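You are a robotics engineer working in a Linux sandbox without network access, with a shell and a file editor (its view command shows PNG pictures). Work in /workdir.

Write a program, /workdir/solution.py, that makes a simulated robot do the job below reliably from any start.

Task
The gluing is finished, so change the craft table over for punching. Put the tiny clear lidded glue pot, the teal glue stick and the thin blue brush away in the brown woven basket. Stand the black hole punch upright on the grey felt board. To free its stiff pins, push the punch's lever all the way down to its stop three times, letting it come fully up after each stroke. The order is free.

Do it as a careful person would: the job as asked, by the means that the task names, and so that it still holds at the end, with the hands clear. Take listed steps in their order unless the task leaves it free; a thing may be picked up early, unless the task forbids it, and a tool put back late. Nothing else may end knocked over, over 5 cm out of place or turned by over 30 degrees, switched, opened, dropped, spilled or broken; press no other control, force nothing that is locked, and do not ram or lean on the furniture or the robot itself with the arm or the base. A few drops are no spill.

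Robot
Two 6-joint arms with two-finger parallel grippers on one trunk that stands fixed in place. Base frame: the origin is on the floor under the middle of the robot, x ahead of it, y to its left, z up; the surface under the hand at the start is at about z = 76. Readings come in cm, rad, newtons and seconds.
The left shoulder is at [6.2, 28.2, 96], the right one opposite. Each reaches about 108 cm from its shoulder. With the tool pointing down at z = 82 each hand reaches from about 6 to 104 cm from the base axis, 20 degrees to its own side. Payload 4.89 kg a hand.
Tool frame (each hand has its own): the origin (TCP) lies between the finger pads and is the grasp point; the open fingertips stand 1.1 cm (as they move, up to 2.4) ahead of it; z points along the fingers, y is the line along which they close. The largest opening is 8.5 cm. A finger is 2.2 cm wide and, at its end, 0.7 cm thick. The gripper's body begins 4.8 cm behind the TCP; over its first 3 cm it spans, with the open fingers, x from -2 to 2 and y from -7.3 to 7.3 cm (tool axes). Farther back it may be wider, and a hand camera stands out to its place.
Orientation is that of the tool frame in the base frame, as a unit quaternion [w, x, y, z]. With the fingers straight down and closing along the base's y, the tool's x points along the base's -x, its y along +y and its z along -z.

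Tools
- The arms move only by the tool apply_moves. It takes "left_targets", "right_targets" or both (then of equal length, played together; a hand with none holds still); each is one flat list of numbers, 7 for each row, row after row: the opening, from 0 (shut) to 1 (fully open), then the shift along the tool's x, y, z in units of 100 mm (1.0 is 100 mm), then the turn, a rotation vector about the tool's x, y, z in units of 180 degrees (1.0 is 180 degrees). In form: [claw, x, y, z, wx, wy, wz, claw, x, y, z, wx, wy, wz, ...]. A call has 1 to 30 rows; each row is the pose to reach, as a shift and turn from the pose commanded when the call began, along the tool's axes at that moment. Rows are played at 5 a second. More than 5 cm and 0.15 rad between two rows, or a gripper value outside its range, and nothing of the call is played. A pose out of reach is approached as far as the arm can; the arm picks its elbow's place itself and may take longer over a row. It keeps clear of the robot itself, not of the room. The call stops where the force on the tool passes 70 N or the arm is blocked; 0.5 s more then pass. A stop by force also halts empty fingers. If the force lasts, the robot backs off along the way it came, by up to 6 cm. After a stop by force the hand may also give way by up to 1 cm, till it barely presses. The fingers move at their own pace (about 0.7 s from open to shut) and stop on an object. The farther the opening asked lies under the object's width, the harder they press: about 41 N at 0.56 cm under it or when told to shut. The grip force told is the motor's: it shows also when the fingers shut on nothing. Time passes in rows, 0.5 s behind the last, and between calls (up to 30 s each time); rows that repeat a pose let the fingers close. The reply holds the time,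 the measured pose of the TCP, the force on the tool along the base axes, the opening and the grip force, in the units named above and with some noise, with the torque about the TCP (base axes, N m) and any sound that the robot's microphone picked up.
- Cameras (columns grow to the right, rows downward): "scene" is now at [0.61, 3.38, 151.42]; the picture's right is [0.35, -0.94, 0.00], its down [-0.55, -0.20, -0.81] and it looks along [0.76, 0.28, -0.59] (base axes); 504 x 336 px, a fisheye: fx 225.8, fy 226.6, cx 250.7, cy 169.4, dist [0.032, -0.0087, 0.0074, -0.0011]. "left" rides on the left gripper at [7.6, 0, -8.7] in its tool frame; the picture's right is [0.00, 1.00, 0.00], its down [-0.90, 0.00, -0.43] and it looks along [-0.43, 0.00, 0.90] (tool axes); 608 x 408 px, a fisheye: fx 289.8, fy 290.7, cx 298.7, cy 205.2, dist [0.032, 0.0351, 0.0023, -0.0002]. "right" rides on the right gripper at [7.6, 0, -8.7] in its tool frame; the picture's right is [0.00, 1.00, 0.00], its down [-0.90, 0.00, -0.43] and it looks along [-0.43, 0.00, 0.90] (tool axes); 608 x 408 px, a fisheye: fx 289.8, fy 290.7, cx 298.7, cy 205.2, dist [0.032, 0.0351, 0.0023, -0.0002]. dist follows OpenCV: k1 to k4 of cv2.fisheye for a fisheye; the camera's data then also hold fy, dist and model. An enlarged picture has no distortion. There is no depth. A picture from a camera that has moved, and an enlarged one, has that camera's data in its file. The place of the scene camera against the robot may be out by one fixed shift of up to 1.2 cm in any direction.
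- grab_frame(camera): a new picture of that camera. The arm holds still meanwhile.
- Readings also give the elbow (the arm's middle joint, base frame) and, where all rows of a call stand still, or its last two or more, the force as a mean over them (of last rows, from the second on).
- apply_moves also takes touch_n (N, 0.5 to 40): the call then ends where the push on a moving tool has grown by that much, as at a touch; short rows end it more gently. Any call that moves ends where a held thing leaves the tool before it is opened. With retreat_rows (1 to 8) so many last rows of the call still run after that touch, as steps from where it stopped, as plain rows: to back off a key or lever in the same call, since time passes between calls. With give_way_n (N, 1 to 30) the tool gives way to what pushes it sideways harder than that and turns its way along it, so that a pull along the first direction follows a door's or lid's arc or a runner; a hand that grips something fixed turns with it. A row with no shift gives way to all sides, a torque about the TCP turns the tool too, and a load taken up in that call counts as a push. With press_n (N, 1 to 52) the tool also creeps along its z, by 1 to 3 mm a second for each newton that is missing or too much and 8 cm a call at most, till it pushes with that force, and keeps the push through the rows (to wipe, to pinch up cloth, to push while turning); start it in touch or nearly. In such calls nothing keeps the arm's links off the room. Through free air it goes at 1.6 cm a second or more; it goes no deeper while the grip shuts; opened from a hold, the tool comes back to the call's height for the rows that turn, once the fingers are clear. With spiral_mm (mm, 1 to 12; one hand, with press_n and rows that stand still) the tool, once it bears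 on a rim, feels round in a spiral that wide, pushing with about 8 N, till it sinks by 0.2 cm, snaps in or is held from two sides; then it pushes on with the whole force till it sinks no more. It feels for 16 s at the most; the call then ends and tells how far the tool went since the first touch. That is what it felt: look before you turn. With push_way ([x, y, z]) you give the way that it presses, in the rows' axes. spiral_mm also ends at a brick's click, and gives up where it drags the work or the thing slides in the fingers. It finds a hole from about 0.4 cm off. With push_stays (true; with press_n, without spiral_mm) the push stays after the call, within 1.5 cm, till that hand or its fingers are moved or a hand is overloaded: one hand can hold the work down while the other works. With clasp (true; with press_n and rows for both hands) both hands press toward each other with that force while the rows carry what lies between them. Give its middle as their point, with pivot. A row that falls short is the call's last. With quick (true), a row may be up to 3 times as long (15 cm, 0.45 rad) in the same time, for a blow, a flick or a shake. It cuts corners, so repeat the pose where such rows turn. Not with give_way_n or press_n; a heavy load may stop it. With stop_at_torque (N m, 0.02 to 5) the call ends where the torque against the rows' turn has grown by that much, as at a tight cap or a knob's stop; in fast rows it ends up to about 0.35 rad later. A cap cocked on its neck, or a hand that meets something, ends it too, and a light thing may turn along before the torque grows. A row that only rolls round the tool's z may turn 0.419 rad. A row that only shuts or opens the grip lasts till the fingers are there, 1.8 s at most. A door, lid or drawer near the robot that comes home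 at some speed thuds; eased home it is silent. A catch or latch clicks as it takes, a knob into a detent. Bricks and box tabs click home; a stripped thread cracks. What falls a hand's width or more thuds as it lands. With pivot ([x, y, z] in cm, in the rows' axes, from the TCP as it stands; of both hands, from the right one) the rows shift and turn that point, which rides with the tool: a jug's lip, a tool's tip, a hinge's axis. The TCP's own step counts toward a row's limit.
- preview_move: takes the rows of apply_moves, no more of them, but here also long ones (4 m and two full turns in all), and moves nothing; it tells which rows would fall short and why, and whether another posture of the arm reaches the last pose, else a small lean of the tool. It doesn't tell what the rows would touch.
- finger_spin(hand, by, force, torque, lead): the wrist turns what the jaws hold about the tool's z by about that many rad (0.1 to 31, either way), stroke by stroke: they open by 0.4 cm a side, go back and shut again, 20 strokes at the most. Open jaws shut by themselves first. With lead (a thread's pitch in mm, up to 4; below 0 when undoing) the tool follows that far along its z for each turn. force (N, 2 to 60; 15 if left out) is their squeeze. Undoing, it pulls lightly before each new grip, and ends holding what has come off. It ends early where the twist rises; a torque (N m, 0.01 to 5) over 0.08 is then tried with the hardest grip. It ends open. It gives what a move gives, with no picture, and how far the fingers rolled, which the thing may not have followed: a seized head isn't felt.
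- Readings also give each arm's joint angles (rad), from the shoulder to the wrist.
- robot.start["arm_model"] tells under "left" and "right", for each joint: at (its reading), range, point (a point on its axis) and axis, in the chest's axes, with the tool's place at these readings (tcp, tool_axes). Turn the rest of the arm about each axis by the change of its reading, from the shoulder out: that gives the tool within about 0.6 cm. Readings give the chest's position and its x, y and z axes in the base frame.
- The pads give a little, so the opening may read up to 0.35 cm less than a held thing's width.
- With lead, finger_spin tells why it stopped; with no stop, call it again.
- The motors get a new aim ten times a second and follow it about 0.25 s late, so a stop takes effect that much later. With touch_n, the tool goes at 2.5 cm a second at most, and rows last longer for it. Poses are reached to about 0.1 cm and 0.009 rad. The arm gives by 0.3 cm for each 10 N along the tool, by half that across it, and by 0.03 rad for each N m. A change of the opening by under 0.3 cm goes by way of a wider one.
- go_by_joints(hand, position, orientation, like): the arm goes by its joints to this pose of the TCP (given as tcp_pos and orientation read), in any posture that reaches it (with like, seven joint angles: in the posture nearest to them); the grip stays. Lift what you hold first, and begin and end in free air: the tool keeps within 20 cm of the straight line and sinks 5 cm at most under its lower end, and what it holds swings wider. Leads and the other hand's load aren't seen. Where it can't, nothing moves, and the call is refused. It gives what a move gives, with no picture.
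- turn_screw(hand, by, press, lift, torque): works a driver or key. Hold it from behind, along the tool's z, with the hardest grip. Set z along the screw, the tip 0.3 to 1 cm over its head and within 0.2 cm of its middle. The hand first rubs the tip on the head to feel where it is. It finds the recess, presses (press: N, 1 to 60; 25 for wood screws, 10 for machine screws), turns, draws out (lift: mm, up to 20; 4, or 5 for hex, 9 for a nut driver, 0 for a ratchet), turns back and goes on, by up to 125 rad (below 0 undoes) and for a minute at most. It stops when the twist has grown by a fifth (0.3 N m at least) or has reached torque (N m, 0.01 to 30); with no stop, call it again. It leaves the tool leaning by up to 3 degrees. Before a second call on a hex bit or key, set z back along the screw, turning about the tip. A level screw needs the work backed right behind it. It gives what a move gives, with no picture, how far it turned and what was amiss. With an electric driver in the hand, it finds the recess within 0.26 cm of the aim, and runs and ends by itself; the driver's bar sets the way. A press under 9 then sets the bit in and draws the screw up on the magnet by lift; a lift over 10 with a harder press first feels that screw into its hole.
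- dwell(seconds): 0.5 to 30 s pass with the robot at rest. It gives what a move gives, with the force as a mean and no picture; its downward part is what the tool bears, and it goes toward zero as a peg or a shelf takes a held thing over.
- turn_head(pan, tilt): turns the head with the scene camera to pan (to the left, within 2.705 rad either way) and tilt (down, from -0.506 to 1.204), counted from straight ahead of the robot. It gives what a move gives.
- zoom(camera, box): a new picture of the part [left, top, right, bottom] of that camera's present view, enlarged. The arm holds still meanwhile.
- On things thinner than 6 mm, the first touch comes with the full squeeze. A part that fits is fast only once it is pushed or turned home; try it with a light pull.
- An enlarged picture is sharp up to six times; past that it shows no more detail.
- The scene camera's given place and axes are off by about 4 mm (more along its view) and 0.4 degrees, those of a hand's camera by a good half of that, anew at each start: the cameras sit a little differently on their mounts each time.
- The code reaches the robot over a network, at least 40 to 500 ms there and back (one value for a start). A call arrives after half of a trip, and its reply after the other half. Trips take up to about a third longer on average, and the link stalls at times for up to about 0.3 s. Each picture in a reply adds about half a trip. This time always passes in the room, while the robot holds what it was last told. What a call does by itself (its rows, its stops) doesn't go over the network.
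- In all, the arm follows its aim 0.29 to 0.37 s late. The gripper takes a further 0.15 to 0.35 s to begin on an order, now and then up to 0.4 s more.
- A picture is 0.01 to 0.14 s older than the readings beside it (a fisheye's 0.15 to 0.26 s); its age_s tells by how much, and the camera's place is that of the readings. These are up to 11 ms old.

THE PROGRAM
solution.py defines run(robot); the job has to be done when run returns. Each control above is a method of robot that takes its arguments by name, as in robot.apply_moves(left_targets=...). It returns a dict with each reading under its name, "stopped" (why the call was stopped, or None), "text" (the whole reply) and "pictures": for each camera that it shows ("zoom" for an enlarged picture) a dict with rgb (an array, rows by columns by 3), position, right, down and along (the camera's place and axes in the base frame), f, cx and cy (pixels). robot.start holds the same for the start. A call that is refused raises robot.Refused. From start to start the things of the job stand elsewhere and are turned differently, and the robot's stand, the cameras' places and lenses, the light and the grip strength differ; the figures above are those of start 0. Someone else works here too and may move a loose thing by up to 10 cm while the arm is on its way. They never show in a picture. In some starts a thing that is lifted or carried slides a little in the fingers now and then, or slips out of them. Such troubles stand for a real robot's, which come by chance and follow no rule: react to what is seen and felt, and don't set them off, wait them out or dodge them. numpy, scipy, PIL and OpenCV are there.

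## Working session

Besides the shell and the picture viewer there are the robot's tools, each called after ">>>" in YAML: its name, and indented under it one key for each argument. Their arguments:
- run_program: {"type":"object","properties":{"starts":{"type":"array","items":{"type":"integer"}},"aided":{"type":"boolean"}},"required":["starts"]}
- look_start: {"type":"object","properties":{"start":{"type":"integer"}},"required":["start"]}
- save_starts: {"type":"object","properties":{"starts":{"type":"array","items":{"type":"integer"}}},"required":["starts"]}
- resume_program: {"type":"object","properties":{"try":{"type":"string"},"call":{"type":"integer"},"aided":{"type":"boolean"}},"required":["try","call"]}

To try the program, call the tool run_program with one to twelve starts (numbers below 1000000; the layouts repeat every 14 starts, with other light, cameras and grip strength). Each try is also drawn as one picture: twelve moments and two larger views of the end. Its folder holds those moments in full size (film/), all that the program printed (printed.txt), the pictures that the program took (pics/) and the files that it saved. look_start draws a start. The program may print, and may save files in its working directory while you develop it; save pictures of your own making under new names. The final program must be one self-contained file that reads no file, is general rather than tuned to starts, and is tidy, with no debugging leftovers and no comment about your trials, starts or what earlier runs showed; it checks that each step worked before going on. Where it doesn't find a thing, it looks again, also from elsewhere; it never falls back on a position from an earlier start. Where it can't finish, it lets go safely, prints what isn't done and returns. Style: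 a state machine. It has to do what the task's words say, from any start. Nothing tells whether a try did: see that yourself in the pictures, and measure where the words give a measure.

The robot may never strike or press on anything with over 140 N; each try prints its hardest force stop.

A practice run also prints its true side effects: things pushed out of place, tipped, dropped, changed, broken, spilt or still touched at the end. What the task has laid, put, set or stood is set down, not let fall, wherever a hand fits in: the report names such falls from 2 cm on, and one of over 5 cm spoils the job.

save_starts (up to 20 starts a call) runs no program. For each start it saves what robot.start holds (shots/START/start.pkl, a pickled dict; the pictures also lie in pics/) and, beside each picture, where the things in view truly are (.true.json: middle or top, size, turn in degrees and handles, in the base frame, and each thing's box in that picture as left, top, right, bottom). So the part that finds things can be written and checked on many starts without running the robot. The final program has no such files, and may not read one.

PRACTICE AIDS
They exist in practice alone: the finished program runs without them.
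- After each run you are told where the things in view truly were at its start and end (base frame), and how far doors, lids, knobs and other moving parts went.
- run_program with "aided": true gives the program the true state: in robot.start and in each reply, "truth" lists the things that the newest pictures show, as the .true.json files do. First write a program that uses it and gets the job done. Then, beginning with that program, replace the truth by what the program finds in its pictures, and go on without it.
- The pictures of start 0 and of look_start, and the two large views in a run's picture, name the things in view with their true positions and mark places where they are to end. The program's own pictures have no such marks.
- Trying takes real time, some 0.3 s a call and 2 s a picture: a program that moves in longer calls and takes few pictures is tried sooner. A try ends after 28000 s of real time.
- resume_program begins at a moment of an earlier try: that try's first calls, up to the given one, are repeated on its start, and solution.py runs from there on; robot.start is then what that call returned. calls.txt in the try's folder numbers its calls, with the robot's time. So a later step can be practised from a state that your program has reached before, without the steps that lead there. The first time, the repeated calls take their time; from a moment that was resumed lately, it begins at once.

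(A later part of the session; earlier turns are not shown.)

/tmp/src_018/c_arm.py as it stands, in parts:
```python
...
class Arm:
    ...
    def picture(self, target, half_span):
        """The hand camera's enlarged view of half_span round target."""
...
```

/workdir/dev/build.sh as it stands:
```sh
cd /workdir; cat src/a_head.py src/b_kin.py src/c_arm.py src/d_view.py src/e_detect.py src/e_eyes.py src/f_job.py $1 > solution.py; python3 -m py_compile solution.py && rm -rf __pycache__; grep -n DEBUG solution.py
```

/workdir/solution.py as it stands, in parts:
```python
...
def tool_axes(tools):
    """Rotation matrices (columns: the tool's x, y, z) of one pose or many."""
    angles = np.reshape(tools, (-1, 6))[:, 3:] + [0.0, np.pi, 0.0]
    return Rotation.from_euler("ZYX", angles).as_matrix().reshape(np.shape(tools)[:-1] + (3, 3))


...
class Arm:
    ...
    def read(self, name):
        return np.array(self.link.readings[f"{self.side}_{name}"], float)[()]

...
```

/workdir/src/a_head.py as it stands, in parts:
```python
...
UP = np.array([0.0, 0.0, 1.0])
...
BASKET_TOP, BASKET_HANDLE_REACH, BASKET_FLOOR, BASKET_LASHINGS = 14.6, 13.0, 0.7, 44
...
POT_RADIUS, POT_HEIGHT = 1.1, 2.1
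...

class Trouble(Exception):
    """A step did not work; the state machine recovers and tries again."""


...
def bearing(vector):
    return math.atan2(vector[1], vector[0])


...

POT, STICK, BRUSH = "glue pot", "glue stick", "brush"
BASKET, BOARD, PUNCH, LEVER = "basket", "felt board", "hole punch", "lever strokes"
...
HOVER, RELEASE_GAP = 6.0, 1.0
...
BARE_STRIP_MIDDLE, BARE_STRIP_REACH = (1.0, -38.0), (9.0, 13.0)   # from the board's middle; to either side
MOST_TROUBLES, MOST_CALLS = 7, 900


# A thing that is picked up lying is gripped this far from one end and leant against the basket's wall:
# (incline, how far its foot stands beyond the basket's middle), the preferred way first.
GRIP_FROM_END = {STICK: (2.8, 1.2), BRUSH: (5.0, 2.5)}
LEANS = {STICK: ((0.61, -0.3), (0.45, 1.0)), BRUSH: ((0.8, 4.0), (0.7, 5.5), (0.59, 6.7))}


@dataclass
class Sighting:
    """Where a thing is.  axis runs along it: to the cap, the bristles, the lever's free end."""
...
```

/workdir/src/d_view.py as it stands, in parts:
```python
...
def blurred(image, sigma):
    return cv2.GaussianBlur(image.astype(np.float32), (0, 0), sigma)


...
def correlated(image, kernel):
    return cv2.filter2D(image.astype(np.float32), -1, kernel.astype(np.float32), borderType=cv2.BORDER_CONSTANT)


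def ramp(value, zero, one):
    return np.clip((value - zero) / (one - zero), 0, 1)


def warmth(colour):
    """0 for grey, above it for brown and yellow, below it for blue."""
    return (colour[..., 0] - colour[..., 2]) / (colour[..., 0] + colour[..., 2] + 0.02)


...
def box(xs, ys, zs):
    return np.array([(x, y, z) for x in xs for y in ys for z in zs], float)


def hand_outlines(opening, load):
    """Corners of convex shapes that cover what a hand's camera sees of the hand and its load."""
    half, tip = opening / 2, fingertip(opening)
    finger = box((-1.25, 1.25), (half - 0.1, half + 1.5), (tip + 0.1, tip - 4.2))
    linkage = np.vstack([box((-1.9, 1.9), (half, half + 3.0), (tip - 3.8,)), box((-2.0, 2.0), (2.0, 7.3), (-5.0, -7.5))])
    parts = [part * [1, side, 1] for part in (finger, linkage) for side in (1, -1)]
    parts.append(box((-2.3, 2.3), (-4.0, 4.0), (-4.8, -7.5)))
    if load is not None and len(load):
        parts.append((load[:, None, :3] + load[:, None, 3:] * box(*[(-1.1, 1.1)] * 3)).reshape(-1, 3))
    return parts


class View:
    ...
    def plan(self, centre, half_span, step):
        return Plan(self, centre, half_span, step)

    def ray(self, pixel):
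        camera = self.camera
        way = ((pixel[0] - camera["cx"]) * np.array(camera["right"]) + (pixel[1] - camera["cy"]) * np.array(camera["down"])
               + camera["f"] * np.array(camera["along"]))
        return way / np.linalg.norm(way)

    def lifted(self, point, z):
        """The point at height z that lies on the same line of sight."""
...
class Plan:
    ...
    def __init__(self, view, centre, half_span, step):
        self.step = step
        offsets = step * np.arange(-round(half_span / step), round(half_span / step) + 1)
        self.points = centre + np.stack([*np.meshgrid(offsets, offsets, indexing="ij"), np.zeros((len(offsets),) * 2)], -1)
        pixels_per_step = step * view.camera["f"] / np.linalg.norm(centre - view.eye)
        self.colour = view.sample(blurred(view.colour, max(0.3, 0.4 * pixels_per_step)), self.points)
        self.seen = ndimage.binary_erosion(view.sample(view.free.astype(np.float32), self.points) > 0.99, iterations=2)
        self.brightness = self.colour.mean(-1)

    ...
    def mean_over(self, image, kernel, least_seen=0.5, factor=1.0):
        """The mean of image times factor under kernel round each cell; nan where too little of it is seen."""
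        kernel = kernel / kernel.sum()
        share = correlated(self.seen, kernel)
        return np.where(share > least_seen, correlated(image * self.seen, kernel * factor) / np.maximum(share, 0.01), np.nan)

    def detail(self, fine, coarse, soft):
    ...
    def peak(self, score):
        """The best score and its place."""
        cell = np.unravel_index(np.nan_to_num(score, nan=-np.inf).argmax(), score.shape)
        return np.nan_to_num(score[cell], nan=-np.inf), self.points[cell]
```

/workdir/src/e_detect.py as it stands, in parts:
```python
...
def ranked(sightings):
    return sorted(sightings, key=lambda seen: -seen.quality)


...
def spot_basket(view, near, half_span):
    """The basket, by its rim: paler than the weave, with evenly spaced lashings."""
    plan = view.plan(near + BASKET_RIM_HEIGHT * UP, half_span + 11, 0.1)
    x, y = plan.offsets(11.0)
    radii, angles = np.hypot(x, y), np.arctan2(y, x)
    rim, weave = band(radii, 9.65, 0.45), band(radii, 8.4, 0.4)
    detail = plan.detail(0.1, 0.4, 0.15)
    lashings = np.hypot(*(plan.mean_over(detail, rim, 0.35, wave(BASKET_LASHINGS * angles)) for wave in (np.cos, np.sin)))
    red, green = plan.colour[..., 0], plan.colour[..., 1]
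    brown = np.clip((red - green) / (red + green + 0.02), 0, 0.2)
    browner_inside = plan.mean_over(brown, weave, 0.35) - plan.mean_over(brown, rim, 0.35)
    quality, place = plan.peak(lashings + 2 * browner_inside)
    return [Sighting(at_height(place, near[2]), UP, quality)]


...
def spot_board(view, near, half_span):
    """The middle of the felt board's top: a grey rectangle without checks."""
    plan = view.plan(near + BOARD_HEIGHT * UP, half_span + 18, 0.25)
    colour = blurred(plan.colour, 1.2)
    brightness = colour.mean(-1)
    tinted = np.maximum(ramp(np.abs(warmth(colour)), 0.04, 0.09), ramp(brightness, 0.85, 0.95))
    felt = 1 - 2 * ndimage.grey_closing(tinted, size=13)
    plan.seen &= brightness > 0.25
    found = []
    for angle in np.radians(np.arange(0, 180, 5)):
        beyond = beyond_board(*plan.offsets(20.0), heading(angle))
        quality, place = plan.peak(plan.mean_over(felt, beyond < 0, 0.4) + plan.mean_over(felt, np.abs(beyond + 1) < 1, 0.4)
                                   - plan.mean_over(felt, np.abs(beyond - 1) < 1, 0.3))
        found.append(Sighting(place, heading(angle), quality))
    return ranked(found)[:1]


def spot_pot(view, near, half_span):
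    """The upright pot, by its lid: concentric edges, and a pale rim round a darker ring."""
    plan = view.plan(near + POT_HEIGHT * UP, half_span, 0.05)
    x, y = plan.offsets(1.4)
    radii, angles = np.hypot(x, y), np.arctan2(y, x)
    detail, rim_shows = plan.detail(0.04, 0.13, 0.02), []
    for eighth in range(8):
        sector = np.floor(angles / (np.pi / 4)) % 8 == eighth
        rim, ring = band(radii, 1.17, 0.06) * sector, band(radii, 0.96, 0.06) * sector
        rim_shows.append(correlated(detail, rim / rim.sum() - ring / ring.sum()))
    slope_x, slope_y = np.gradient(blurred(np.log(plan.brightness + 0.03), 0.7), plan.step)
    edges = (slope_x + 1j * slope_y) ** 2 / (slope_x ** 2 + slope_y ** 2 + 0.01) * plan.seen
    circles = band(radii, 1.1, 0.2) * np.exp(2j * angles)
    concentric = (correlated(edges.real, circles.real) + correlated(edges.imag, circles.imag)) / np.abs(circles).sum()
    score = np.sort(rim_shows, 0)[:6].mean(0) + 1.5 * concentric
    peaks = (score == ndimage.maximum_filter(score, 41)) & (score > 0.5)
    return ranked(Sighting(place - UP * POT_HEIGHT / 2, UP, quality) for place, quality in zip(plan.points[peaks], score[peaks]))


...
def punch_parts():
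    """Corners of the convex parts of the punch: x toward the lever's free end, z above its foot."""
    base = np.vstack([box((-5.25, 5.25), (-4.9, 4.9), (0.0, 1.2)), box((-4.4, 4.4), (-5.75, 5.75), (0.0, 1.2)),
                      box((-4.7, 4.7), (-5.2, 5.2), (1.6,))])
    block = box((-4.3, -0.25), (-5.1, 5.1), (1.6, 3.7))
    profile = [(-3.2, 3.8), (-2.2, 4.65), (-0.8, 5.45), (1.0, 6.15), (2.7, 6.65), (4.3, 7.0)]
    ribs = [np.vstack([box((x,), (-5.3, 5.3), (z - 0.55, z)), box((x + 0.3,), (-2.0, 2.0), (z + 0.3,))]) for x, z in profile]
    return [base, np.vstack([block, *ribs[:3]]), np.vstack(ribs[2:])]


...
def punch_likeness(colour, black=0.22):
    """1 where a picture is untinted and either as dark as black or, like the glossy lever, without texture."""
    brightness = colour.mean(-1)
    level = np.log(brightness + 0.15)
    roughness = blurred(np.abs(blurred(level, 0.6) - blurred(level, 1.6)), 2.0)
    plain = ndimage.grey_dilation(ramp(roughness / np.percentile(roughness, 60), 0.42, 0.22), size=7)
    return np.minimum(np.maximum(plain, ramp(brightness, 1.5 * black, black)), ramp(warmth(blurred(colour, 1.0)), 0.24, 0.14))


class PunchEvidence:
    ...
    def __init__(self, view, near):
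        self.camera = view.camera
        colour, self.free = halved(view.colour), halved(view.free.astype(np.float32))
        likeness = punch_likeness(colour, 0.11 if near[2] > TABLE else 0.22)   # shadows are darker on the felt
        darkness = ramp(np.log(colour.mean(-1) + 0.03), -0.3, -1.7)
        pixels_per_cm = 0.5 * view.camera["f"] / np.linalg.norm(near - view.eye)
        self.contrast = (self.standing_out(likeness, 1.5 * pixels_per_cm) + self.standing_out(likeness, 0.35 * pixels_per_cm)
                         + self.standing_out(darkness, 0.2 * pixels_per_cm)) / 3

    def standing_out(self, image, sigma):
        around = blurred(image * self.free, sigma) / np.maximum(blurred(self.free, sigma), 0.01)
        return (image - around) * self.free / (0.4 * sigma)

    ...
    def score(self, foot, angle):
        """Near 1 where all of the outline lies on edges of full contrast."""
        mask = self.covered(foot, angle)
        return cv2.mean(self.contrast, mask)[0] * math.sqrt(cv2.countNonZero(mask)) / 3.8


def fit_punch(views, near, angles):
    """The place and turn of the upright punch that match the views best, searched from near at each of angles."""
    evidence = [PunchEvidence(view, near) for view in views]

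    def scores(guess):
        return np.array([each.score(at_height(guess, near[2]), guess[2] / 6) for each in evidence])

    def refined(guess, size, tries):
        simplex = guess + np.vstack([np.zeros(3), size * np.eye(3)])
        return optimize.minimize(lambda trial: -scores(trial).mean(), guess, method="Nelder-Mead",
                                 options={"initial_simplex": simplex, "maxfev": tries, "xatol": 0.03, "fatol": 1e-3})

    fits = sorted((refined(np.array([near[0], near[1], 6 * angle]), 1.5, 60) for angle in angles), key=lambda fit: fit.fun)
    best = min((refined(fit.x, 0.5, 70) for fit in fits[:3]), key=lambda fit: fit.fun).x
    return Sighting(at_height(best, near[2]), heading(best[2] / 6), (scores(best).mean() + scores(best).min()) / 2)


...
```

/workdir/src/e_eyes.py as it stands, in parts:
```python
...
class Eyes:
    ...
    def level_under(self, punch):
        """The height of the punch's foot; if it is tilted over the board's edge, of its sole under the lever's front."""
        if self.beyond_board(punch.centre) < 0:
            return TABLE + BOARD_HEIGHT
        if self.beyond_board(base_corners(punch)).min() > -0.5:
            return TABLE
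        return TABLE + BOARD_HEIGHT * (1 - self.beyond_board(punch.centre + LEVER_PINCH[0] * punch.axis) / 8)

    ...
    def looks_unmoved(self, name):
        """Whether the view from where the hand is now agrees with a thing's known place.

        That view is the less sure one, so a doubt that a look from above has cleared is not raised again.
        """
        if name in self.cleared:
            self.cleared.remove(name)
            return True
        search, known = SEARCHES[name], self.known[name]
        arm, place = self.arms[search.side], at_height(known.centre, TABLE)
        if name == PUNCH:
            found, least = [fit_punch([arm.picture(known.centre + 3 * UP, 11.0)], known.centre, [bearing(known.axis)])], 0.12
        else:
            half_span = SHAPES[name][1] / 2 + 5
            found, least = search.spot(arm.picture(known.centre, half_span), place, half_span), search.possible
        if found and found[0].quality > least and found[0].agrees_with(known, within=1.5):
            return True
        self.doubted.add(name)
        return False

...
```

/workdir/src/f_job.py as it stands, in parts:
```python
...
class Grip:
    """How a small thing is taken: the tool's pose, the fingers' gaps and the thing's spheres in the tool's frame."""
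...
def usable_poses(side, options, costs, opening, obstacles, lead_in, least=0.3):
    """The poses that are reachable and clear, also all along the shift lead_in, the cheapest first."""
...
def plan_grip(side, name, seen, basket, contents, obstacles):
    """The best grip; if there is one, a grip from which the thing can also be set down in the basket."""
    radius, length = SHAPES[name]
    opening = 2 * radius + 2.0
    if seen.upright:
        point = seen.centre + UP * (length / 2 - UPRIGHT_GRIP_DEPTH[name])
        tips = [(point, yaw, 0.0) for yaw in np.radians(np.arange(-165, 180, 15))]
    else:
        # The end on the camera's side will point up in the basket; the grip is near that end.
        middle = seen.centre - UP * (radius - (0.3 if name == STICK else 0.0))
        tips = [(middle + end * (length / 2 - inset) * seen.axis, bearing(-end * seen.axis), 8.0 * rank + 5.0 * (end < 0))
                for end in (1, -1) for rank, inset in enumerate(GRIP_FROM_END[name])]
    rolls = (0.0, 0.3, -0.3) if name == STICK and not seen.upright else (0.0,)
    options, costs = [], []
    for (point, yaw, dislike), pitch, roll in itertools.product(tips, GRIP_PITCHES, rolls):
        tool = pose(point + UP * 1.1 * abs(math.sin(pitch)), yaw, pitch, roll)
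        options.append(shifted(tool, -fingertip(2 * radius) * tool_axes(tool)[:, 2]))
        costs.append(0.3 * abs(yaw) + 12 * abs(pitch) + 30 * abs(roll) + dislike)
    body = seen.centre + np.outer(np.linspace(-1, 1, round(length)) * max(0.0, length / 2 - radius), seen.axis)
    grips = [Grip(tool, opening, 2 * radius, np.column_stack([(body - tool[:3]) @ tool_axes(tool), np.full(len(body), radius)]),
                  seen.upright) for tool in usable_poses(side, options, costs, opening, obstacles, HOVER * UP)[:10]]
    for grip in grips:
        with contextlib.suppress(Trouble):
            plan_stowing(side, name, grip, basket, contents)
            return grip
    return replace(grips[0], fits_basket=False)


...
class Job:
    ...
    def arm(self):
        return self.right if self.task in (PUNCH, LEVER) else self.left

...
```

View /workdir/runs/023_start3/film.png

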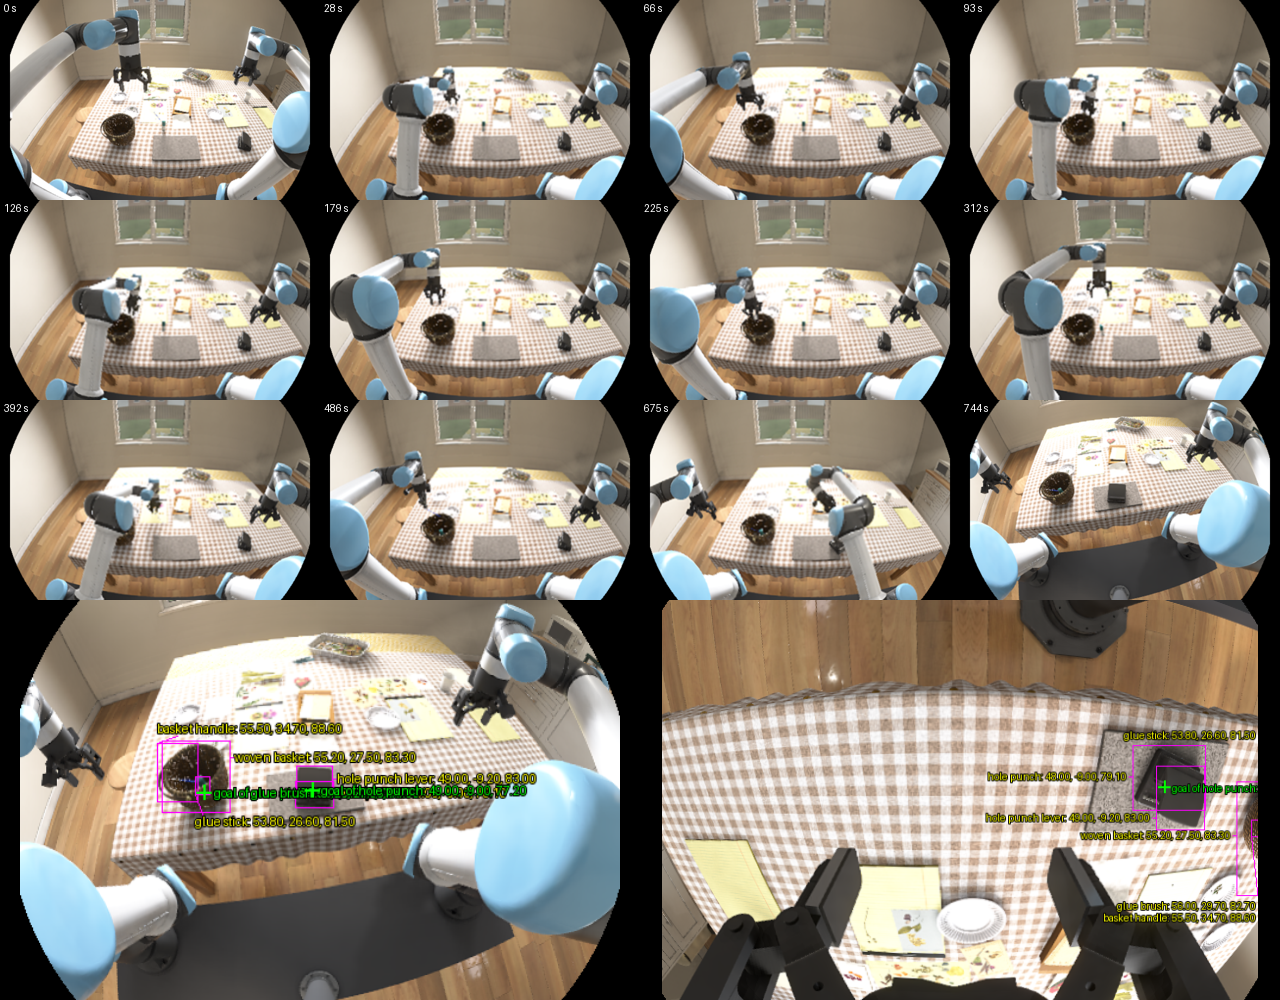

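```bash
cd /workdir && sed -n 1,125p runs/023_start3/trace.txt | cut -c1-170
```

```text
2.7 2 0 find_thing glue pot [ 45.83  12.22 122.49   0.     0.    -0.  ] 8.53
       0 basket [([55.5, 27.7, 76.0], 'U', 0.31)]
       1 basket [([55.5, 27.5, 76.0], 'U', 0.3)]
       1 glue pot [([68.6, 30.85, 77.05], 'U', 0.98), ([46.95, 19.4, 77.05], 'U', 0.93)]
       2 glue pot [([84.3, 24.4, 77.05], 'U', 1.92), ([89.7, 9.3, 77.05], 'U', 1.05)]
       3 glue pot [([84.35, 24.4, 77.05], 'U', 1.8), ([84.75, 21.35, 77.05], 'U', 0.76)]
19.4 16 4 approach_thing glue pot [85.3  24.39 93.75  0.    0.14  0.  ] 8.53
       4 glue pot [([84.4, 24.35, 77.05], 'U', 1.8), ([81.9, 24.45, 77.05], 'U', 0.78)]
28.0 21 5 reach_down glue pot [84.35 24.4  85.21  0.    0.    0.  ] 4.22
34.2 25 5 grasp_thing glue pot [84.35 24.4  79.21  0.    0.    0.  ] 4.22
51.0 34 5 recover glue pot [68.51 26.1  90.    0.    0.    0.  ] 0.01
51.0 34 5 let_go glue pot [68.51 26.1  90.    0.    0.    0.  ] 0.01
58.0 39 5 find_thing glue pot [68.51 26.1  95.9   0.    0.    0.  ] 1.0
       5 basket [([55.5, 27.5, 76.0], 'U', 0.3)]
       5 glue pot [([46.05, 17.3, 77.75], 'U', 1.16), ([46.55, 38.4, 77.75], 'U', 1.15)]
       6 glue pot [([50.95, 17.05, 77.75], 'U', 1.26), ([45.7, 27.85, 77.75], 'U', 1.2)]
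       7 glue pot [([56.8, 18.75, 77.75], 'U', 1.19), ([64.4, 22.05, 77.75], 'U', 1.14)]
       8 glue pot [([68.56, 26.2, 77.05], 'U', 1.92), ([59.21, 18.4, 77.05], 'U', 1.25)]
78.4 54 9 approach_thing glue pot [72.82 26.09 93.22  0.    0.34  0.  ] 8.56
       9 glue pot [([68.11, 25.95, 77.05], 'U', 1.31), ([73.21, 25.15, 77.05], 'U', 0.81)]
93.5 61 10 reach_down glue pot [69.37 25.73 85.45  2.62 -0.4   0.  ] 4.18
99.6 65 10 grasp_thing glue pot [69.37 25.73 79.45  2.62 -0.4   0.  ] 4.18
122.6 76 10 let_go glue pot [77.33 24.94 79.7   2.62 -0.4   0.  ] 2.4
133.8 81 10 find_thing glue pot [77.84 24.65 95.97  2.62 -0.4   0.  ] 3.38
       10 basket [([55.5, 27.6, 76.0], 'U', 0.3)]
       10 glue pot [([46.5, 38.4, 77.75], 'U', 1.3), ([46.0, 17.3, 77.75], 'U', 1.21)]
       11 glue pot [([50.95, 17.0, 77.75], 'U', 1.23), ([48.2, 35.9, 77.75], 'U', 1.2)]
       12 glue pot [([56.8, 18.75, 77.75], 'U', 1.18), ([64.4, 22.05, 77.75], 'U', 1.16)]
       13 glue pot [([77.52, 25.71, 77.05], 'U', 1.54), ([73.17, 26.81, 77.05], 'U', 0.82)]
159.7 98 14 approach_thing glue pot [80.83 25.4  93.22  0.    0.34  0.  ] 8.53
       14 glue pot [([77.32, 25.86, 77.05], 'U', 1.03), ([76.67, 22.51, 77.05], 'U', 0.66)]
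169.7 103 15 recover glue pot [77.52 25.71 85.21  0.79  0.    0.  ] 4.22
169.7 103 15 let_go glue pot [77.52 25.71 85.21  0.79  0.    0.  ] 4.22
175.9 105 15 find_thing glue pot [77.52 25.71 95.9   0.79  0.    0.  ] 4.22
       15 basket [([55.5, 27.6, 76.0], 'U', 0.3)]
       15 glue pot [([46.5, 38.35, 77.75], 'U', 1.27), ([46.0, 17.25, 77.75], 'U', 1.21)]
       16 glue pot [([45.8, 27.75, 77.75], 'U', 1.29), ([51.05, 16.9, 77.75], 'U', 1.22)]
       17 glue pot [([64.35, 22.05, 77.75], 'U', 1.15), ([56.75, 18.75, 77.75], 'U', 1.12)]
       18 glue pot [([77.47, 25.66, 77.05], 'U', 1.68), ([73.12, 26.86, 77.05], 'U', 0.82)]
197.0 120 19 approach_thing glue pot [81.83 25.7  93.22  0.    0.34  0.  ] 8.52
207.0 124 19 reach_down glue pot [77.47 25.66 85.21  0.79  0.    0.  ] 4.19
212.6 128 19 grasp_thing glue pot [77.47 25.66 79.21  0.79  0.    0.  ] 4.19
217.0 131 19 carry_thing glue pot [77.47 25.66 83.21  0.79  0.    0.  ] 2.4
       19 basket [([55.5, 27.8, 76.0], 'U', 0.27)]
221.5 134 20 set_thing_down glue pot [56.98 29.08 96.76  0.79  0.    0.  ] 2.4
237.3 142 20 let_go glue pot [56.98 29.28 79.64  0.79  0.    0.  ] 2.4
248.4 147 20 check_basket glue pot [56.98 29.28 95.9   0.79  0.    0.  ] 3.41
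       20 basket [([55.5, 27.5, 76.0], 'U', 0.3)]
       20 glue pot [([56.6, 28.85, 77.75], 'U', 2.72), ([46.45, 38.3, 77.75], 'U', 1.34)]
254.3 151 21 find_thing glue stick [ 59.81  27.79 105.22   0.     0.34   0.  ] 8.52
       20 glue stick []
       20 glue stick [([66.32, -2.98, 77.23], 178.9, 0.53)]
       21 glue stick [([64.26, -0.58, 80.85], 'U', 0.95)]
258.4 154 22 approach_thing glue stick [ 68.09  -2.99 106.52   0.     0.24   0.  ] 8.52
       22 glue stick [([64.51, -0.71, 80.85], 'U', 0.91)]
265.0 159 23 reach_down glue stick [64.26 -0.58 91.5   0.    0.    0.  ] 4.5
271.1 163 23 grasp_thing glue stick [64.26 -0.58 85.5   0.    0.    0.  ] 4.5
288.3 172 23 recover glue stick [59.76 13.85 95.    0.    0.    0.  ] 0.01
288.3 172 23 let_go glue stick [59.76 13.85 95.    0.    0.    0.  ] 0.01
293.5 176 23 find_thing glue stick [59.76 13.85 96.5   0.    0.    0.  ] 0.99
       23 basket [([55.5, 27.6, 76.0], 'U', 0.31)]
       23 glue stick []
       24 glue stick []
       25 glue stick []
       26 glue stick [([59.6, 14.1, 80.85], 'U', 0.97)]
311.0 189 27 approach_thing glue stick [ 64.07  13.84 106.22   0.     0.34   0.  ] 8.52
       27 glue stick [([59.65, 13.38, 80.85], 'U', 0.83)]
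319.3 194 28 reach_down glue stick [59.75 13.52 91.69 -1.31  0.25  0.  ] 4.51
325.4 198 28 grasp_thing glue stick [59.75 13.52 85.69 -1.31  0.25  0.  ] 4.51
329.8 201 28 carry_thing glue stick [59.75 13.52 89.69 -1.31  0.25  0.  ] 2.46
       28 basket [([55.6, 27.7, 76.0], 'U', 0.28)]
336.7 206 29 set_thing_down glue stick [ 54.19  26.85 103.19   0.52   0.25   0.  ] 2.46
352.2 214 29 let_go glue stick [54.29 26.95 86.23  0.52  0.25  0.  ] 2.46
360.7 219 29 check_basket glue stick [54.62 27.13 95.98  0.52  0.25  0.  ] 3.42
       29 basket [([55.5, 27.5, 76.0], 'U', 0.3)]
       29 glue stick [([53.97, 26.69, 81.55], 'U', 0.87)]
365.7 223 30 find_thing brush [ 59.91  27.69 105.22   0.     0.34   0.  ] 8.52
       29 brush [([76.94, 3.58, 76.5], 30.9, 0.16)]
       29 brush [([78.47, 4.55, 76.5], 31.2, 1.0)]
       30 brush [([78.61, 4.65, 76.5], 31.3, 0.99)]
370.0 226 31 approach_thing brush [ 77.68   4.54 102.07   0.     0.14   0.  ] 8.52
       31 brush [([77.84, 4.09, 76.5], 31.4, 0.99)]
384.9 233 32 reach_down brush [82.29  6.88 84.67 -2.59  0.    0.  ] 2.49
392.4 237 32 grasp_thing brush [82.29  6.88 78.77 -2.59  0.    0.  ] 2.49
408.2 246 32 recover brush [65.54 19.77 93.   -2.59  0.    0.  ] 0.01
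408.2 246 32 let_go brush [65.54 19.77 93.   -2.59  0.    0.  ] 0.01
414.0 251 32 find_thing brush [65.54 19.77 95.9  -2.59  0.    0.  ] 1.0
       32 basket [([55.5, 27.6, 76.0], 'U', 0.31)]
       32 brush []
       33 brush [([63.76, 18.54, 77.2], -151.9, 0.57)]
       34 brush [([61.54, 17.37, 77.2], 28.1, 0.63)]
       35 brush [([62.11, 17.37, 76.5], 28.2, 0.99)]
436.8 266 36 approach_thing brush [ 69.85  19.76 101.72   0.     0.34   0.  ] 8.53
       36 brush [([61.55, 16.87, 76.5], 28.3, 0.97)]
453.0 273 37 reach_down brush [67.43 20.23 84.72 -2.65 -0.8   0.  ] 2.54
461.2 277 37 grasp_thing brush [67.43 20.23 78.45 -2.65 -0.8   0.  ] 2.54
465.6 280 37 carry_thing brush [67.43 20.23 82.45 -2.65 -0.8   0.  ] 0.53
       37 basket [([55.3, 26.5, 76.0], 'U', 0.15)]
       38 basket [([55.5, 27.6, 76.0], 'U', 0.31)]
480.4 289 39 set_thing_down brush [ 59.81  27.59 105.22   0.     0.34   0.  ] 0.53
499.1 298 39 let_go brush [55.39 32.66 88.72 -1.31  0.    0.  ] 0.53
506.8 303 39 check_basket brush [55.39 32.66 95.9  -1.31  0.    0.  ] 1.48
       39 basket [([55.5, 27.5, 76.0], 'U', 0.3)]
       39 brush [([56.3, 30.4, 77.2], 103.4, 0.89)]
517.3 309 40 find_punch hole punch [ 40. -48. 110.   0.   0.   0.] 8.51
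       40 felt board [([49.5, -9.25, 77.2], 90.0, 2.61)]
       41 felt board [([49.25, -9.25, 77.2], 90.0, 2.65)]
       41 hole punch [([71.5, -14.25, 76.0], 'U', 0.2)]
       42 hole punch [([49.25, -59.0, 76.0], 'U', 0.86)]
       43 hole punch [([49.5, -60.0, 76.0], 'U', 0.92)]
       45 fit [([49.39, -59.95, 76.0], 66.9, 0.47)]
543.6 327 46 approach_lever hole punch [ 42.22 -52.47  98.03  -0.8   -0.36   0.  ] 8.51
       46 fit [([49.08, -59.82, 76.0], 69.4, 0.29)]
564.0 336 47 pinch_lever hole punch [ 56.28 -51.94  84.44   2.35  -0.09  -1.35] 3.68
585.2 347 47 recover hole punch [ 56.83 -23.51  86.57   1.62  -0.09  -1.35] 0.0
585.2 347 47 let_go hole punch [ 56.83 -23.51  86.57   1.62  -0.09  -1.35] 0.0
596.4 354 47 find_punch hole punch [ 6.270e+01 -2.360e+01  9.825e+01  1.620e+00 -9.000e-02 -1.350e+00] 3.59
       47 felt board [([49.25, -9.25, 77.2], 90.0, 2.56)]
       48 hole punch [([49.08, -24.01, 76.0], 'U', 0.88)]
       49 hole punch [([49.58, -24.51, 76.0], 'U', 0.87)]
       51 fit [([49.96, -24.63, 76.0], 35.3, 0.34)]
       51 fit [([50.96, -24.28, 77.48], 32.9, 0.26)]
624.1 372 52 approach_lever hole punch [ 42.3  -16.98  98.03  -0.8   -0.36   0.  ] 8.53
       52 fit [([51.05, -24.38, 77.48], 32.2, 0.1)]
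638.1 379 53 recover hole punch [ 59.94 -18.47  86.07  -1.     0.     1.33] 3.61
```

```bash
cd /workdir && sh dev/build.sh; awk 'length>120 {print FILENAME": "FNR": "length}' src/*.py; python3 -m pyflakes solution.py 2>&1 | head; python3 - <<'E'
import ast,re
s=open('/workdir/solution.py').read()
t=ast.parse(s)
names=set()
for n in ast.walk(t):
    if isinstance(n,(ast.FunctionDef,ast.ClassDef)): names.add(n.name)
    if isinstance(n,ast.Name) and isinstance(n.ctx,ast.Store): names.add(n.id)
    if isinstance(n,ast.Attribute) and isinstance(n.ctx,ast.Store): names.add(n.attr)
    if isinstance(n,ast.alias): names.add(n.asname or n.name)
    if isinstance(n,ast.arg): names.add(n.arg)
for n in sorted(names):
    c=len(re.findall(r'\b'+n+r'\b',s))
    if c<2: print(n,c)
print(len(s.splitlines()))
E
```

```text
src/d_view.py: 59: 121
src/d_view.py: 88: 123
src/d_view.py: 107: 123
src/d_view.py: 122: 125
src/e_detect.py: 23: 122
src/e_detect.py: 48: 124
src/e_detect.py: 70: 129
src/e_detect.py: 154: 125
src/e_detect.py: 171: 126
src/e_detect.py: 183: 125
src/e_detect.py: 216: 123
src/e_eyes.py: 92: 121
src/e_eyes.py: 142: 125
src/f_job.py: 46: 122
src/f_job.py: 55: 128
python3.13: No module named pyflakes
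ray 1
1520
```

```bash
cd /workdir && python3 - <<'E'
import re
def sub(f,a,b):
    p='src/'+f; s=open(p).read(); assert s.count(a)==1,(f,a,s.count(a)); open(p,'w').write(s.replace(a,b))
sub('d_view.py','''    linkage = np.vstack([box((-1.9, 1.9), (half, half + 3.0), (tip - 3.8,)), box((-2.0, 2.0), (2.0, 7.3), (-5.0, -7.5))])
''','''    linkage = np.vstack([box((-1.9, 1.9), (half, half + 3.0), (tip - 3.8,)),
                         box((-2.0, 2.0), (2.0, 7.3), (-5.0, -7.5))])
''')
sub('d_view.py','''    def ray(self, pixel):
        camera = self.camera
        way = ((pixel[0] - camera["cx"]) * np.array(camera["right"]) + (pixel[1] - camera["cy"]) * np.array(camera["down"])
               + camera["f"] * np.array(camera["along"]))
        return way / np.linalg.norm(way)

''','')
sub('d_view.py','''        self.points = centre + np.stack([*np.meshgrid(offsets, offsets, indexing="ij"), np.zeros((len(offsets),) * 2)], -1)
''','''        x, y = np.meshgrid(offsets, offsets, indexing="ij")
        self.points = centre + np.stack([x, y, np.zeros_like(x)], -1)
''')
sub('d_view.py','''        return np.where(share > least_seen, correlated(image * self.seen, kernel * factor) / np.maximum(share, 0.01), np.nan)
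''','''        mean = correlated(image * self.seen, kernel * factor) / np.maximum(share, 0.01)
        return np.where(share > least_seen, mean, np.nan)
''')
sub('e_detect.py','''    lashings = np.hypot(*(plan.mean_over(detail, rim, 0.35, wave(BASKET_LASHINGS * angles)) for wave in (np.cos, np.sin)))
''','''    waves = np.cos(BASKET_LASHINGS * angles), np.sin(BASKET_LASHINGS * angles)
    lashings = np.hypot(*(plan.mean_over(detail, rim, 0.35, wave) for wave in waves))
''')
sub('e_detect.py','''        quality, place = plan.peak(plan.mean_over(felt, beyond < 0, 0.4) + plan.mean_over(felt, np.abs(beyond + 1) < 1, 0.4)
''','''        quality, place = plan.peak(plan.mean_over(felt, beyond < 0, 0.4)
                                   + plan.mean_over(felt, np.abs(beyond + 1) < 1, 0.4)
''')
sub('e_detect.py','''    return ranked(Sighting(place - UP * POT_HEIGHT / 2, UP, quality) for place, quality in zip(plan.points[peaks], score[peaks]))
''','''    return ranked(Sighting(lid - UP * POT_HEIGHT / 2, UP, quality)
                  for lid, quality in zip(plan.points[peaks], score[peaks]))
''')
sub('e_detect.py','''    ribs = [np.vstack([box((x,), (-5.3, 5.3), (z - 0.55, z)), box((x + 0.3,), (-2.0, 2.0), (z + 0.3,))]) for x, z in profile]
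''','''    ribs = [np.vstack([box((x,), (-5.3, 5.3), (z - 0.55, z)), box((x + 0.3,), (-2.0, 2.0), (z + 0.3,))])
            for x, z in profile]
''')
sub('e_detect.py','''    return np.minimum(np.maximum(plain, ramp(brightness, 1.5 * black, black)), ramp(warmth(blurred(colour, 1.0)), 0.24, 0.14))
''','''    untinted = ramp(warmth(blurred(colour, 1.0)), 0.24, 0.14)
    return np.minimum(np.maximum(plain, ramp(brightness, 1.5 * black, black)), untinted)
''')
sub('e_detect.py','''        self.contrast = (self.standing_out(likeness, 1.5 * pixels_per_cm) + self.standing_out(likeness, 0.35 * pixels_per_cm)
''','''        self.contrast = (self.standing_out(likeness, 1.5 * pixels_per_cm)
                         + self.standing_out(likeness, 0.35 * pixels_per_cm)
''')
sub('e_detect.py','''    fits = sorted((refined(np.array([near[0], near[1], 6 * angle]), 1.5, 60) for angle in angles), key=lambda fit: fit.fun)
''','''    fits = [refined(np.array([near[0], near[1], 6 * angle]), 1.5, 60) for angle in angles]
    fits.sort(key=lambda fit: fit.fun)
''')
sub('e_eyes.py','''"""The height of the punch's foot; if it is tilted over the board's edge, of its sole under the lever's front."""''','''"""The height of the punch's foot; tilted over the board's edge, of its sole under the lever's front."""''')
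sub('e_eyes.py','''            found, least = [fit_punch([arm.picture(known.centre + 3 * UP, 11.0)], known.centre, [bearing(known.axis)])], 0.12
''','''            view = arm.picture(known.centre + 3 * UP, 11.0)
            found, least = [fit_punch([view], known.centre, [bearing(known.axis)])], 0.12
''')
sub('f_job.py','''        tips = [(middle + end * (length / 2 - inset) * seen.axis, bearing(-end * seen.axis), 8.0 * rank + 5.0 * (end < 0))
''','''        tips = [(middle + end * (length / 2 - inset) * seen.axis, bearing(-end * seen.axis), 8 * rank + 5 * (end < 0))
''')
sub('f_job.py','''    grips = [Grip(tool, opening, 2 * radius, np.column_stack([(body - tool[:3]) @ tool_axes(tool), np.full(len(body), radius)]),
                  seen.upright) for tool in usable_poses(side, options, costs, opening, obstacles, HOVER * UP)[:10]]
''','''    grips = []
    for tool in usable_poses(side, options, costs, opening, obstacles, HOVER * UP)[:10]:
        load = np.column_stack([(body - tool[:3]) @ tool_axes(tool), np.full(len(body), radius)])
        grips.append(Grip(tool, opening, 2 * radius, load, seen.upright))
''')
sub('a_head.py','''MOST_TROUBLES, MOST_CALLS = 7, 900


# A thing that is picked up lying is gripped this far from one end and leant against the basket's wall:
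# (incline, how far its foot stands beyond the basket's middle), the preferred way first.
GRIP_FROM_END = {STICK: (2.8, 1.2), BRUSH: (5.0, 2.5)}
LEANS''','''MOST_TROUBLES, MOST_CALLS = 7, 900

# A lying thing is gripped at one of these distances from an end, and leant against the basket's wall in
# one of these ways: (incline, how far its foot stands beyond the basket's middle).  The best come first.
GRIP_FROM_END = {STICK: (2.8, 1.2), BRUSH: (5.0, 2.5)}
LEANS''')
# exceptions and small helpers after the constants
p='src/a_head.py'; s=open(p).read()
i=s.index('class Trouble'); j=s.index('POT, STICK, BRUSH = '); k=s.index('@dataclass\nclass Sighting')
s=s[:i].rstrip('\n')+'\n\n'+s[j:k]+s[i:j]+s[k:]
open(p,'w').write(s)
for f in ('c_arm.py','d_view.py'):
    pass
E
sh dev/build.sh; awk 'length>120 {print FILENAME": "FNR": "length}' src/*.py; python3 - <<'E'
import re
s=open('/workdir/solution.py').read()
for m in re.finditer(r'\n*\n# -----[^\n]*',s): print(repr(m.group(0)[:12]), m.group(0).strip()[-30:])
E
sed -n 1,100p solution.py
```

```text
'\n\n\n# -------' ----------------- arm geometry
'\n\n# --------' ----------------------- moving
'\n\n\n\n# ------' --------------------- pictures
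'\n\n\n# -------' --- finding things in pictures
'\n\n\n# -------' ---------- searching the table
'\n\n# --------' --------------- planning grips
'\n\n\n# -------' ---------------------- the job
"""Change the craft table over from gluing to punching.

The left hand sets the glue pot, the glue stick and the brush down in the basket.  The right
hand pinches the punch by its lever, stands it on the felt board and strokes the lever.
Lengths are in cm, angles in rad, forces in N; places are in the base frame.
"""
import contextlib
import functools
import itertools
import math
from dataclasses import dataclass, field, replace

import cv2
import numpy as np
from scipy import ndimage, optimize
from scipy.spatial.transform import Rotation

UP = np.array([0.0, 0.0, 1.0])
TABLE = 76.0
CRUISE = TABLE + 17.5            # whatever travels above this height clears all things

BASKET_RIM_HEIGHT = 14.0
BASKET_TOP, BASKET_HANDLE_REACH, BASKET_FLOOR, BASKET_LASHINGS = 14.6, 13.0, 0.7, 44
BASKET_WALL = np.array([(0.0, 0.7), (4.4, 0.7), (7.0, 3.1), (7.8, 4.3), (8.85, 8.0), (8.85, 14.3),
                        (10.4, 14.3)])   # (radius, height) along the inside
BOARD_SIZE, BOARD_HEIGHT = np.array([30.0, 19.0]), 1.2
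POT_RADIUS, POT_HEIGHT = 1.1, 2.1
STICK_RADIUS, STICK_LENGTH, STICK_CAP = 1.23, 9.7, 4.3
STICK_CAP_PROFILE = ((-1.75, 1.0), (1.7, 1.0), (2.05, 0.65), (2.15, 0.1))   # (along the cap, share of the radius)
BRUSH_RADIUS, BRUSH_LENGTH, BRUSH_HANDLE = 0.25, 18.6, 14.7
PUNCH_HALF_BASE = (5.25, 5.75)
LEVER_SLOPE, LEVER_TRAVEL = math.radians(14), 2.15
LEVER_PINCH = (3.9, 6.9)         # (ahead of the punch's middle, above its foot)
LEVER_PUSH = (3.2, 7.35)

POT, STICK, BRUSH = "glue pot", "glue stick", "brush"
BASKET, BOARD, PUNCH, LEVER = "basket", "felt board", "hole punch", "lever strokes"
SHAPES = {POT: (POT_RADIUS, POT_HEIGHT), STICK: (STICK_RADIUS, STICK_LENGTH), BRUSH: (BRUSH_RADIUS, BRUSH_LENGTH)}

HOVER, RELEASE_GAP = 6.0, 1.0
UPRIGHT_GRIP_DEPTH = {POT: 1.3, STICK: 2.6}
GRIP_PITCHES = (0.0, -0.12, 0.12, -0.25, 0.25, -0.4, 0.4, -0.6, 0.6, -0.8, 0.8)
PINCH_OPENING, PINCH_RUN, CARRY_GAP = 3.6, 7.0, 1.6
SKEWS, SLIDE_OPENING = np.arange(-6, 7) / 10, 6.5
BARE_STRIP_MIDDLE, BARE_STRIP_REACH = (1.0, -38.0), (9.0, 13.0)   # from the board's middle; to either side
MOST_TROUBLES, MOST_CALLS = 7, 900

# A lying thing is gripped at one of these distances from an end, and leant against the basket's wall in
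# one of these ways: (incline, how far its foot stands beyond the basket's middle).  The best come first.
GRIP_FROM_END = {STICK: (2.8, 1.2), BRUSH: (5.0, 2.5)}
LEANS = {STICK: ((0.61, -0.3), (0.45, 1.0)), BRUSH: ((0.8, 4.0), (0.7, 5.5), (0.59, 6.7))}


class Trouble(Exception):
    """A step did not work; the state machine recovers and tries again."""


class OutOfSight(Trouble):
    """A hand's camera cannot be brought to look at a place."""


class NotFound(Trouble):
    """The whole table has been searched in vain."""


class OutOfCalls(Exception):
    """The job has taken so long that it is given up."""


def heading(angle):
    return np.array([math.cos(angle), math.sin(angle), 0.0])


def bearing(vector):
    return math.atan2(vector[1], vector[0])


def wrapped(angle):
    return (angle + np.pi) % (2 * np.pi) - np.pi


def level_distance(a, b):
    return math.hypot(a[0] - b[0], a[1] - b[1])


def at_height(point, z):
    return np.array([point[0], point[1], z], float)


@dataclass
class Sighting:
    """Where a thing is.  axis runs along it: to the cap, the bristles, the lever's free end."""
    centre: np.ndarray
    axis: np.ndarray = field(default_factory=lambda: UP)
    quality: float = 1.0

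    @property
    def upright(self):
        return self.axis[2] > 0.7
```

```bash
cd /workdir && python3 - <<'E'
import glob
for p in sorted(glob.glob('src/*.py')):
    s=open(p).read().strip('\n')+'\n'
    if 'a_head' not in p: s='\n\n'+s
    open(p,'w').write(s)
E
sh dev/build.sh dev/harness.py; cp -r src /tmp/src_024
```

```text
(no output)
```

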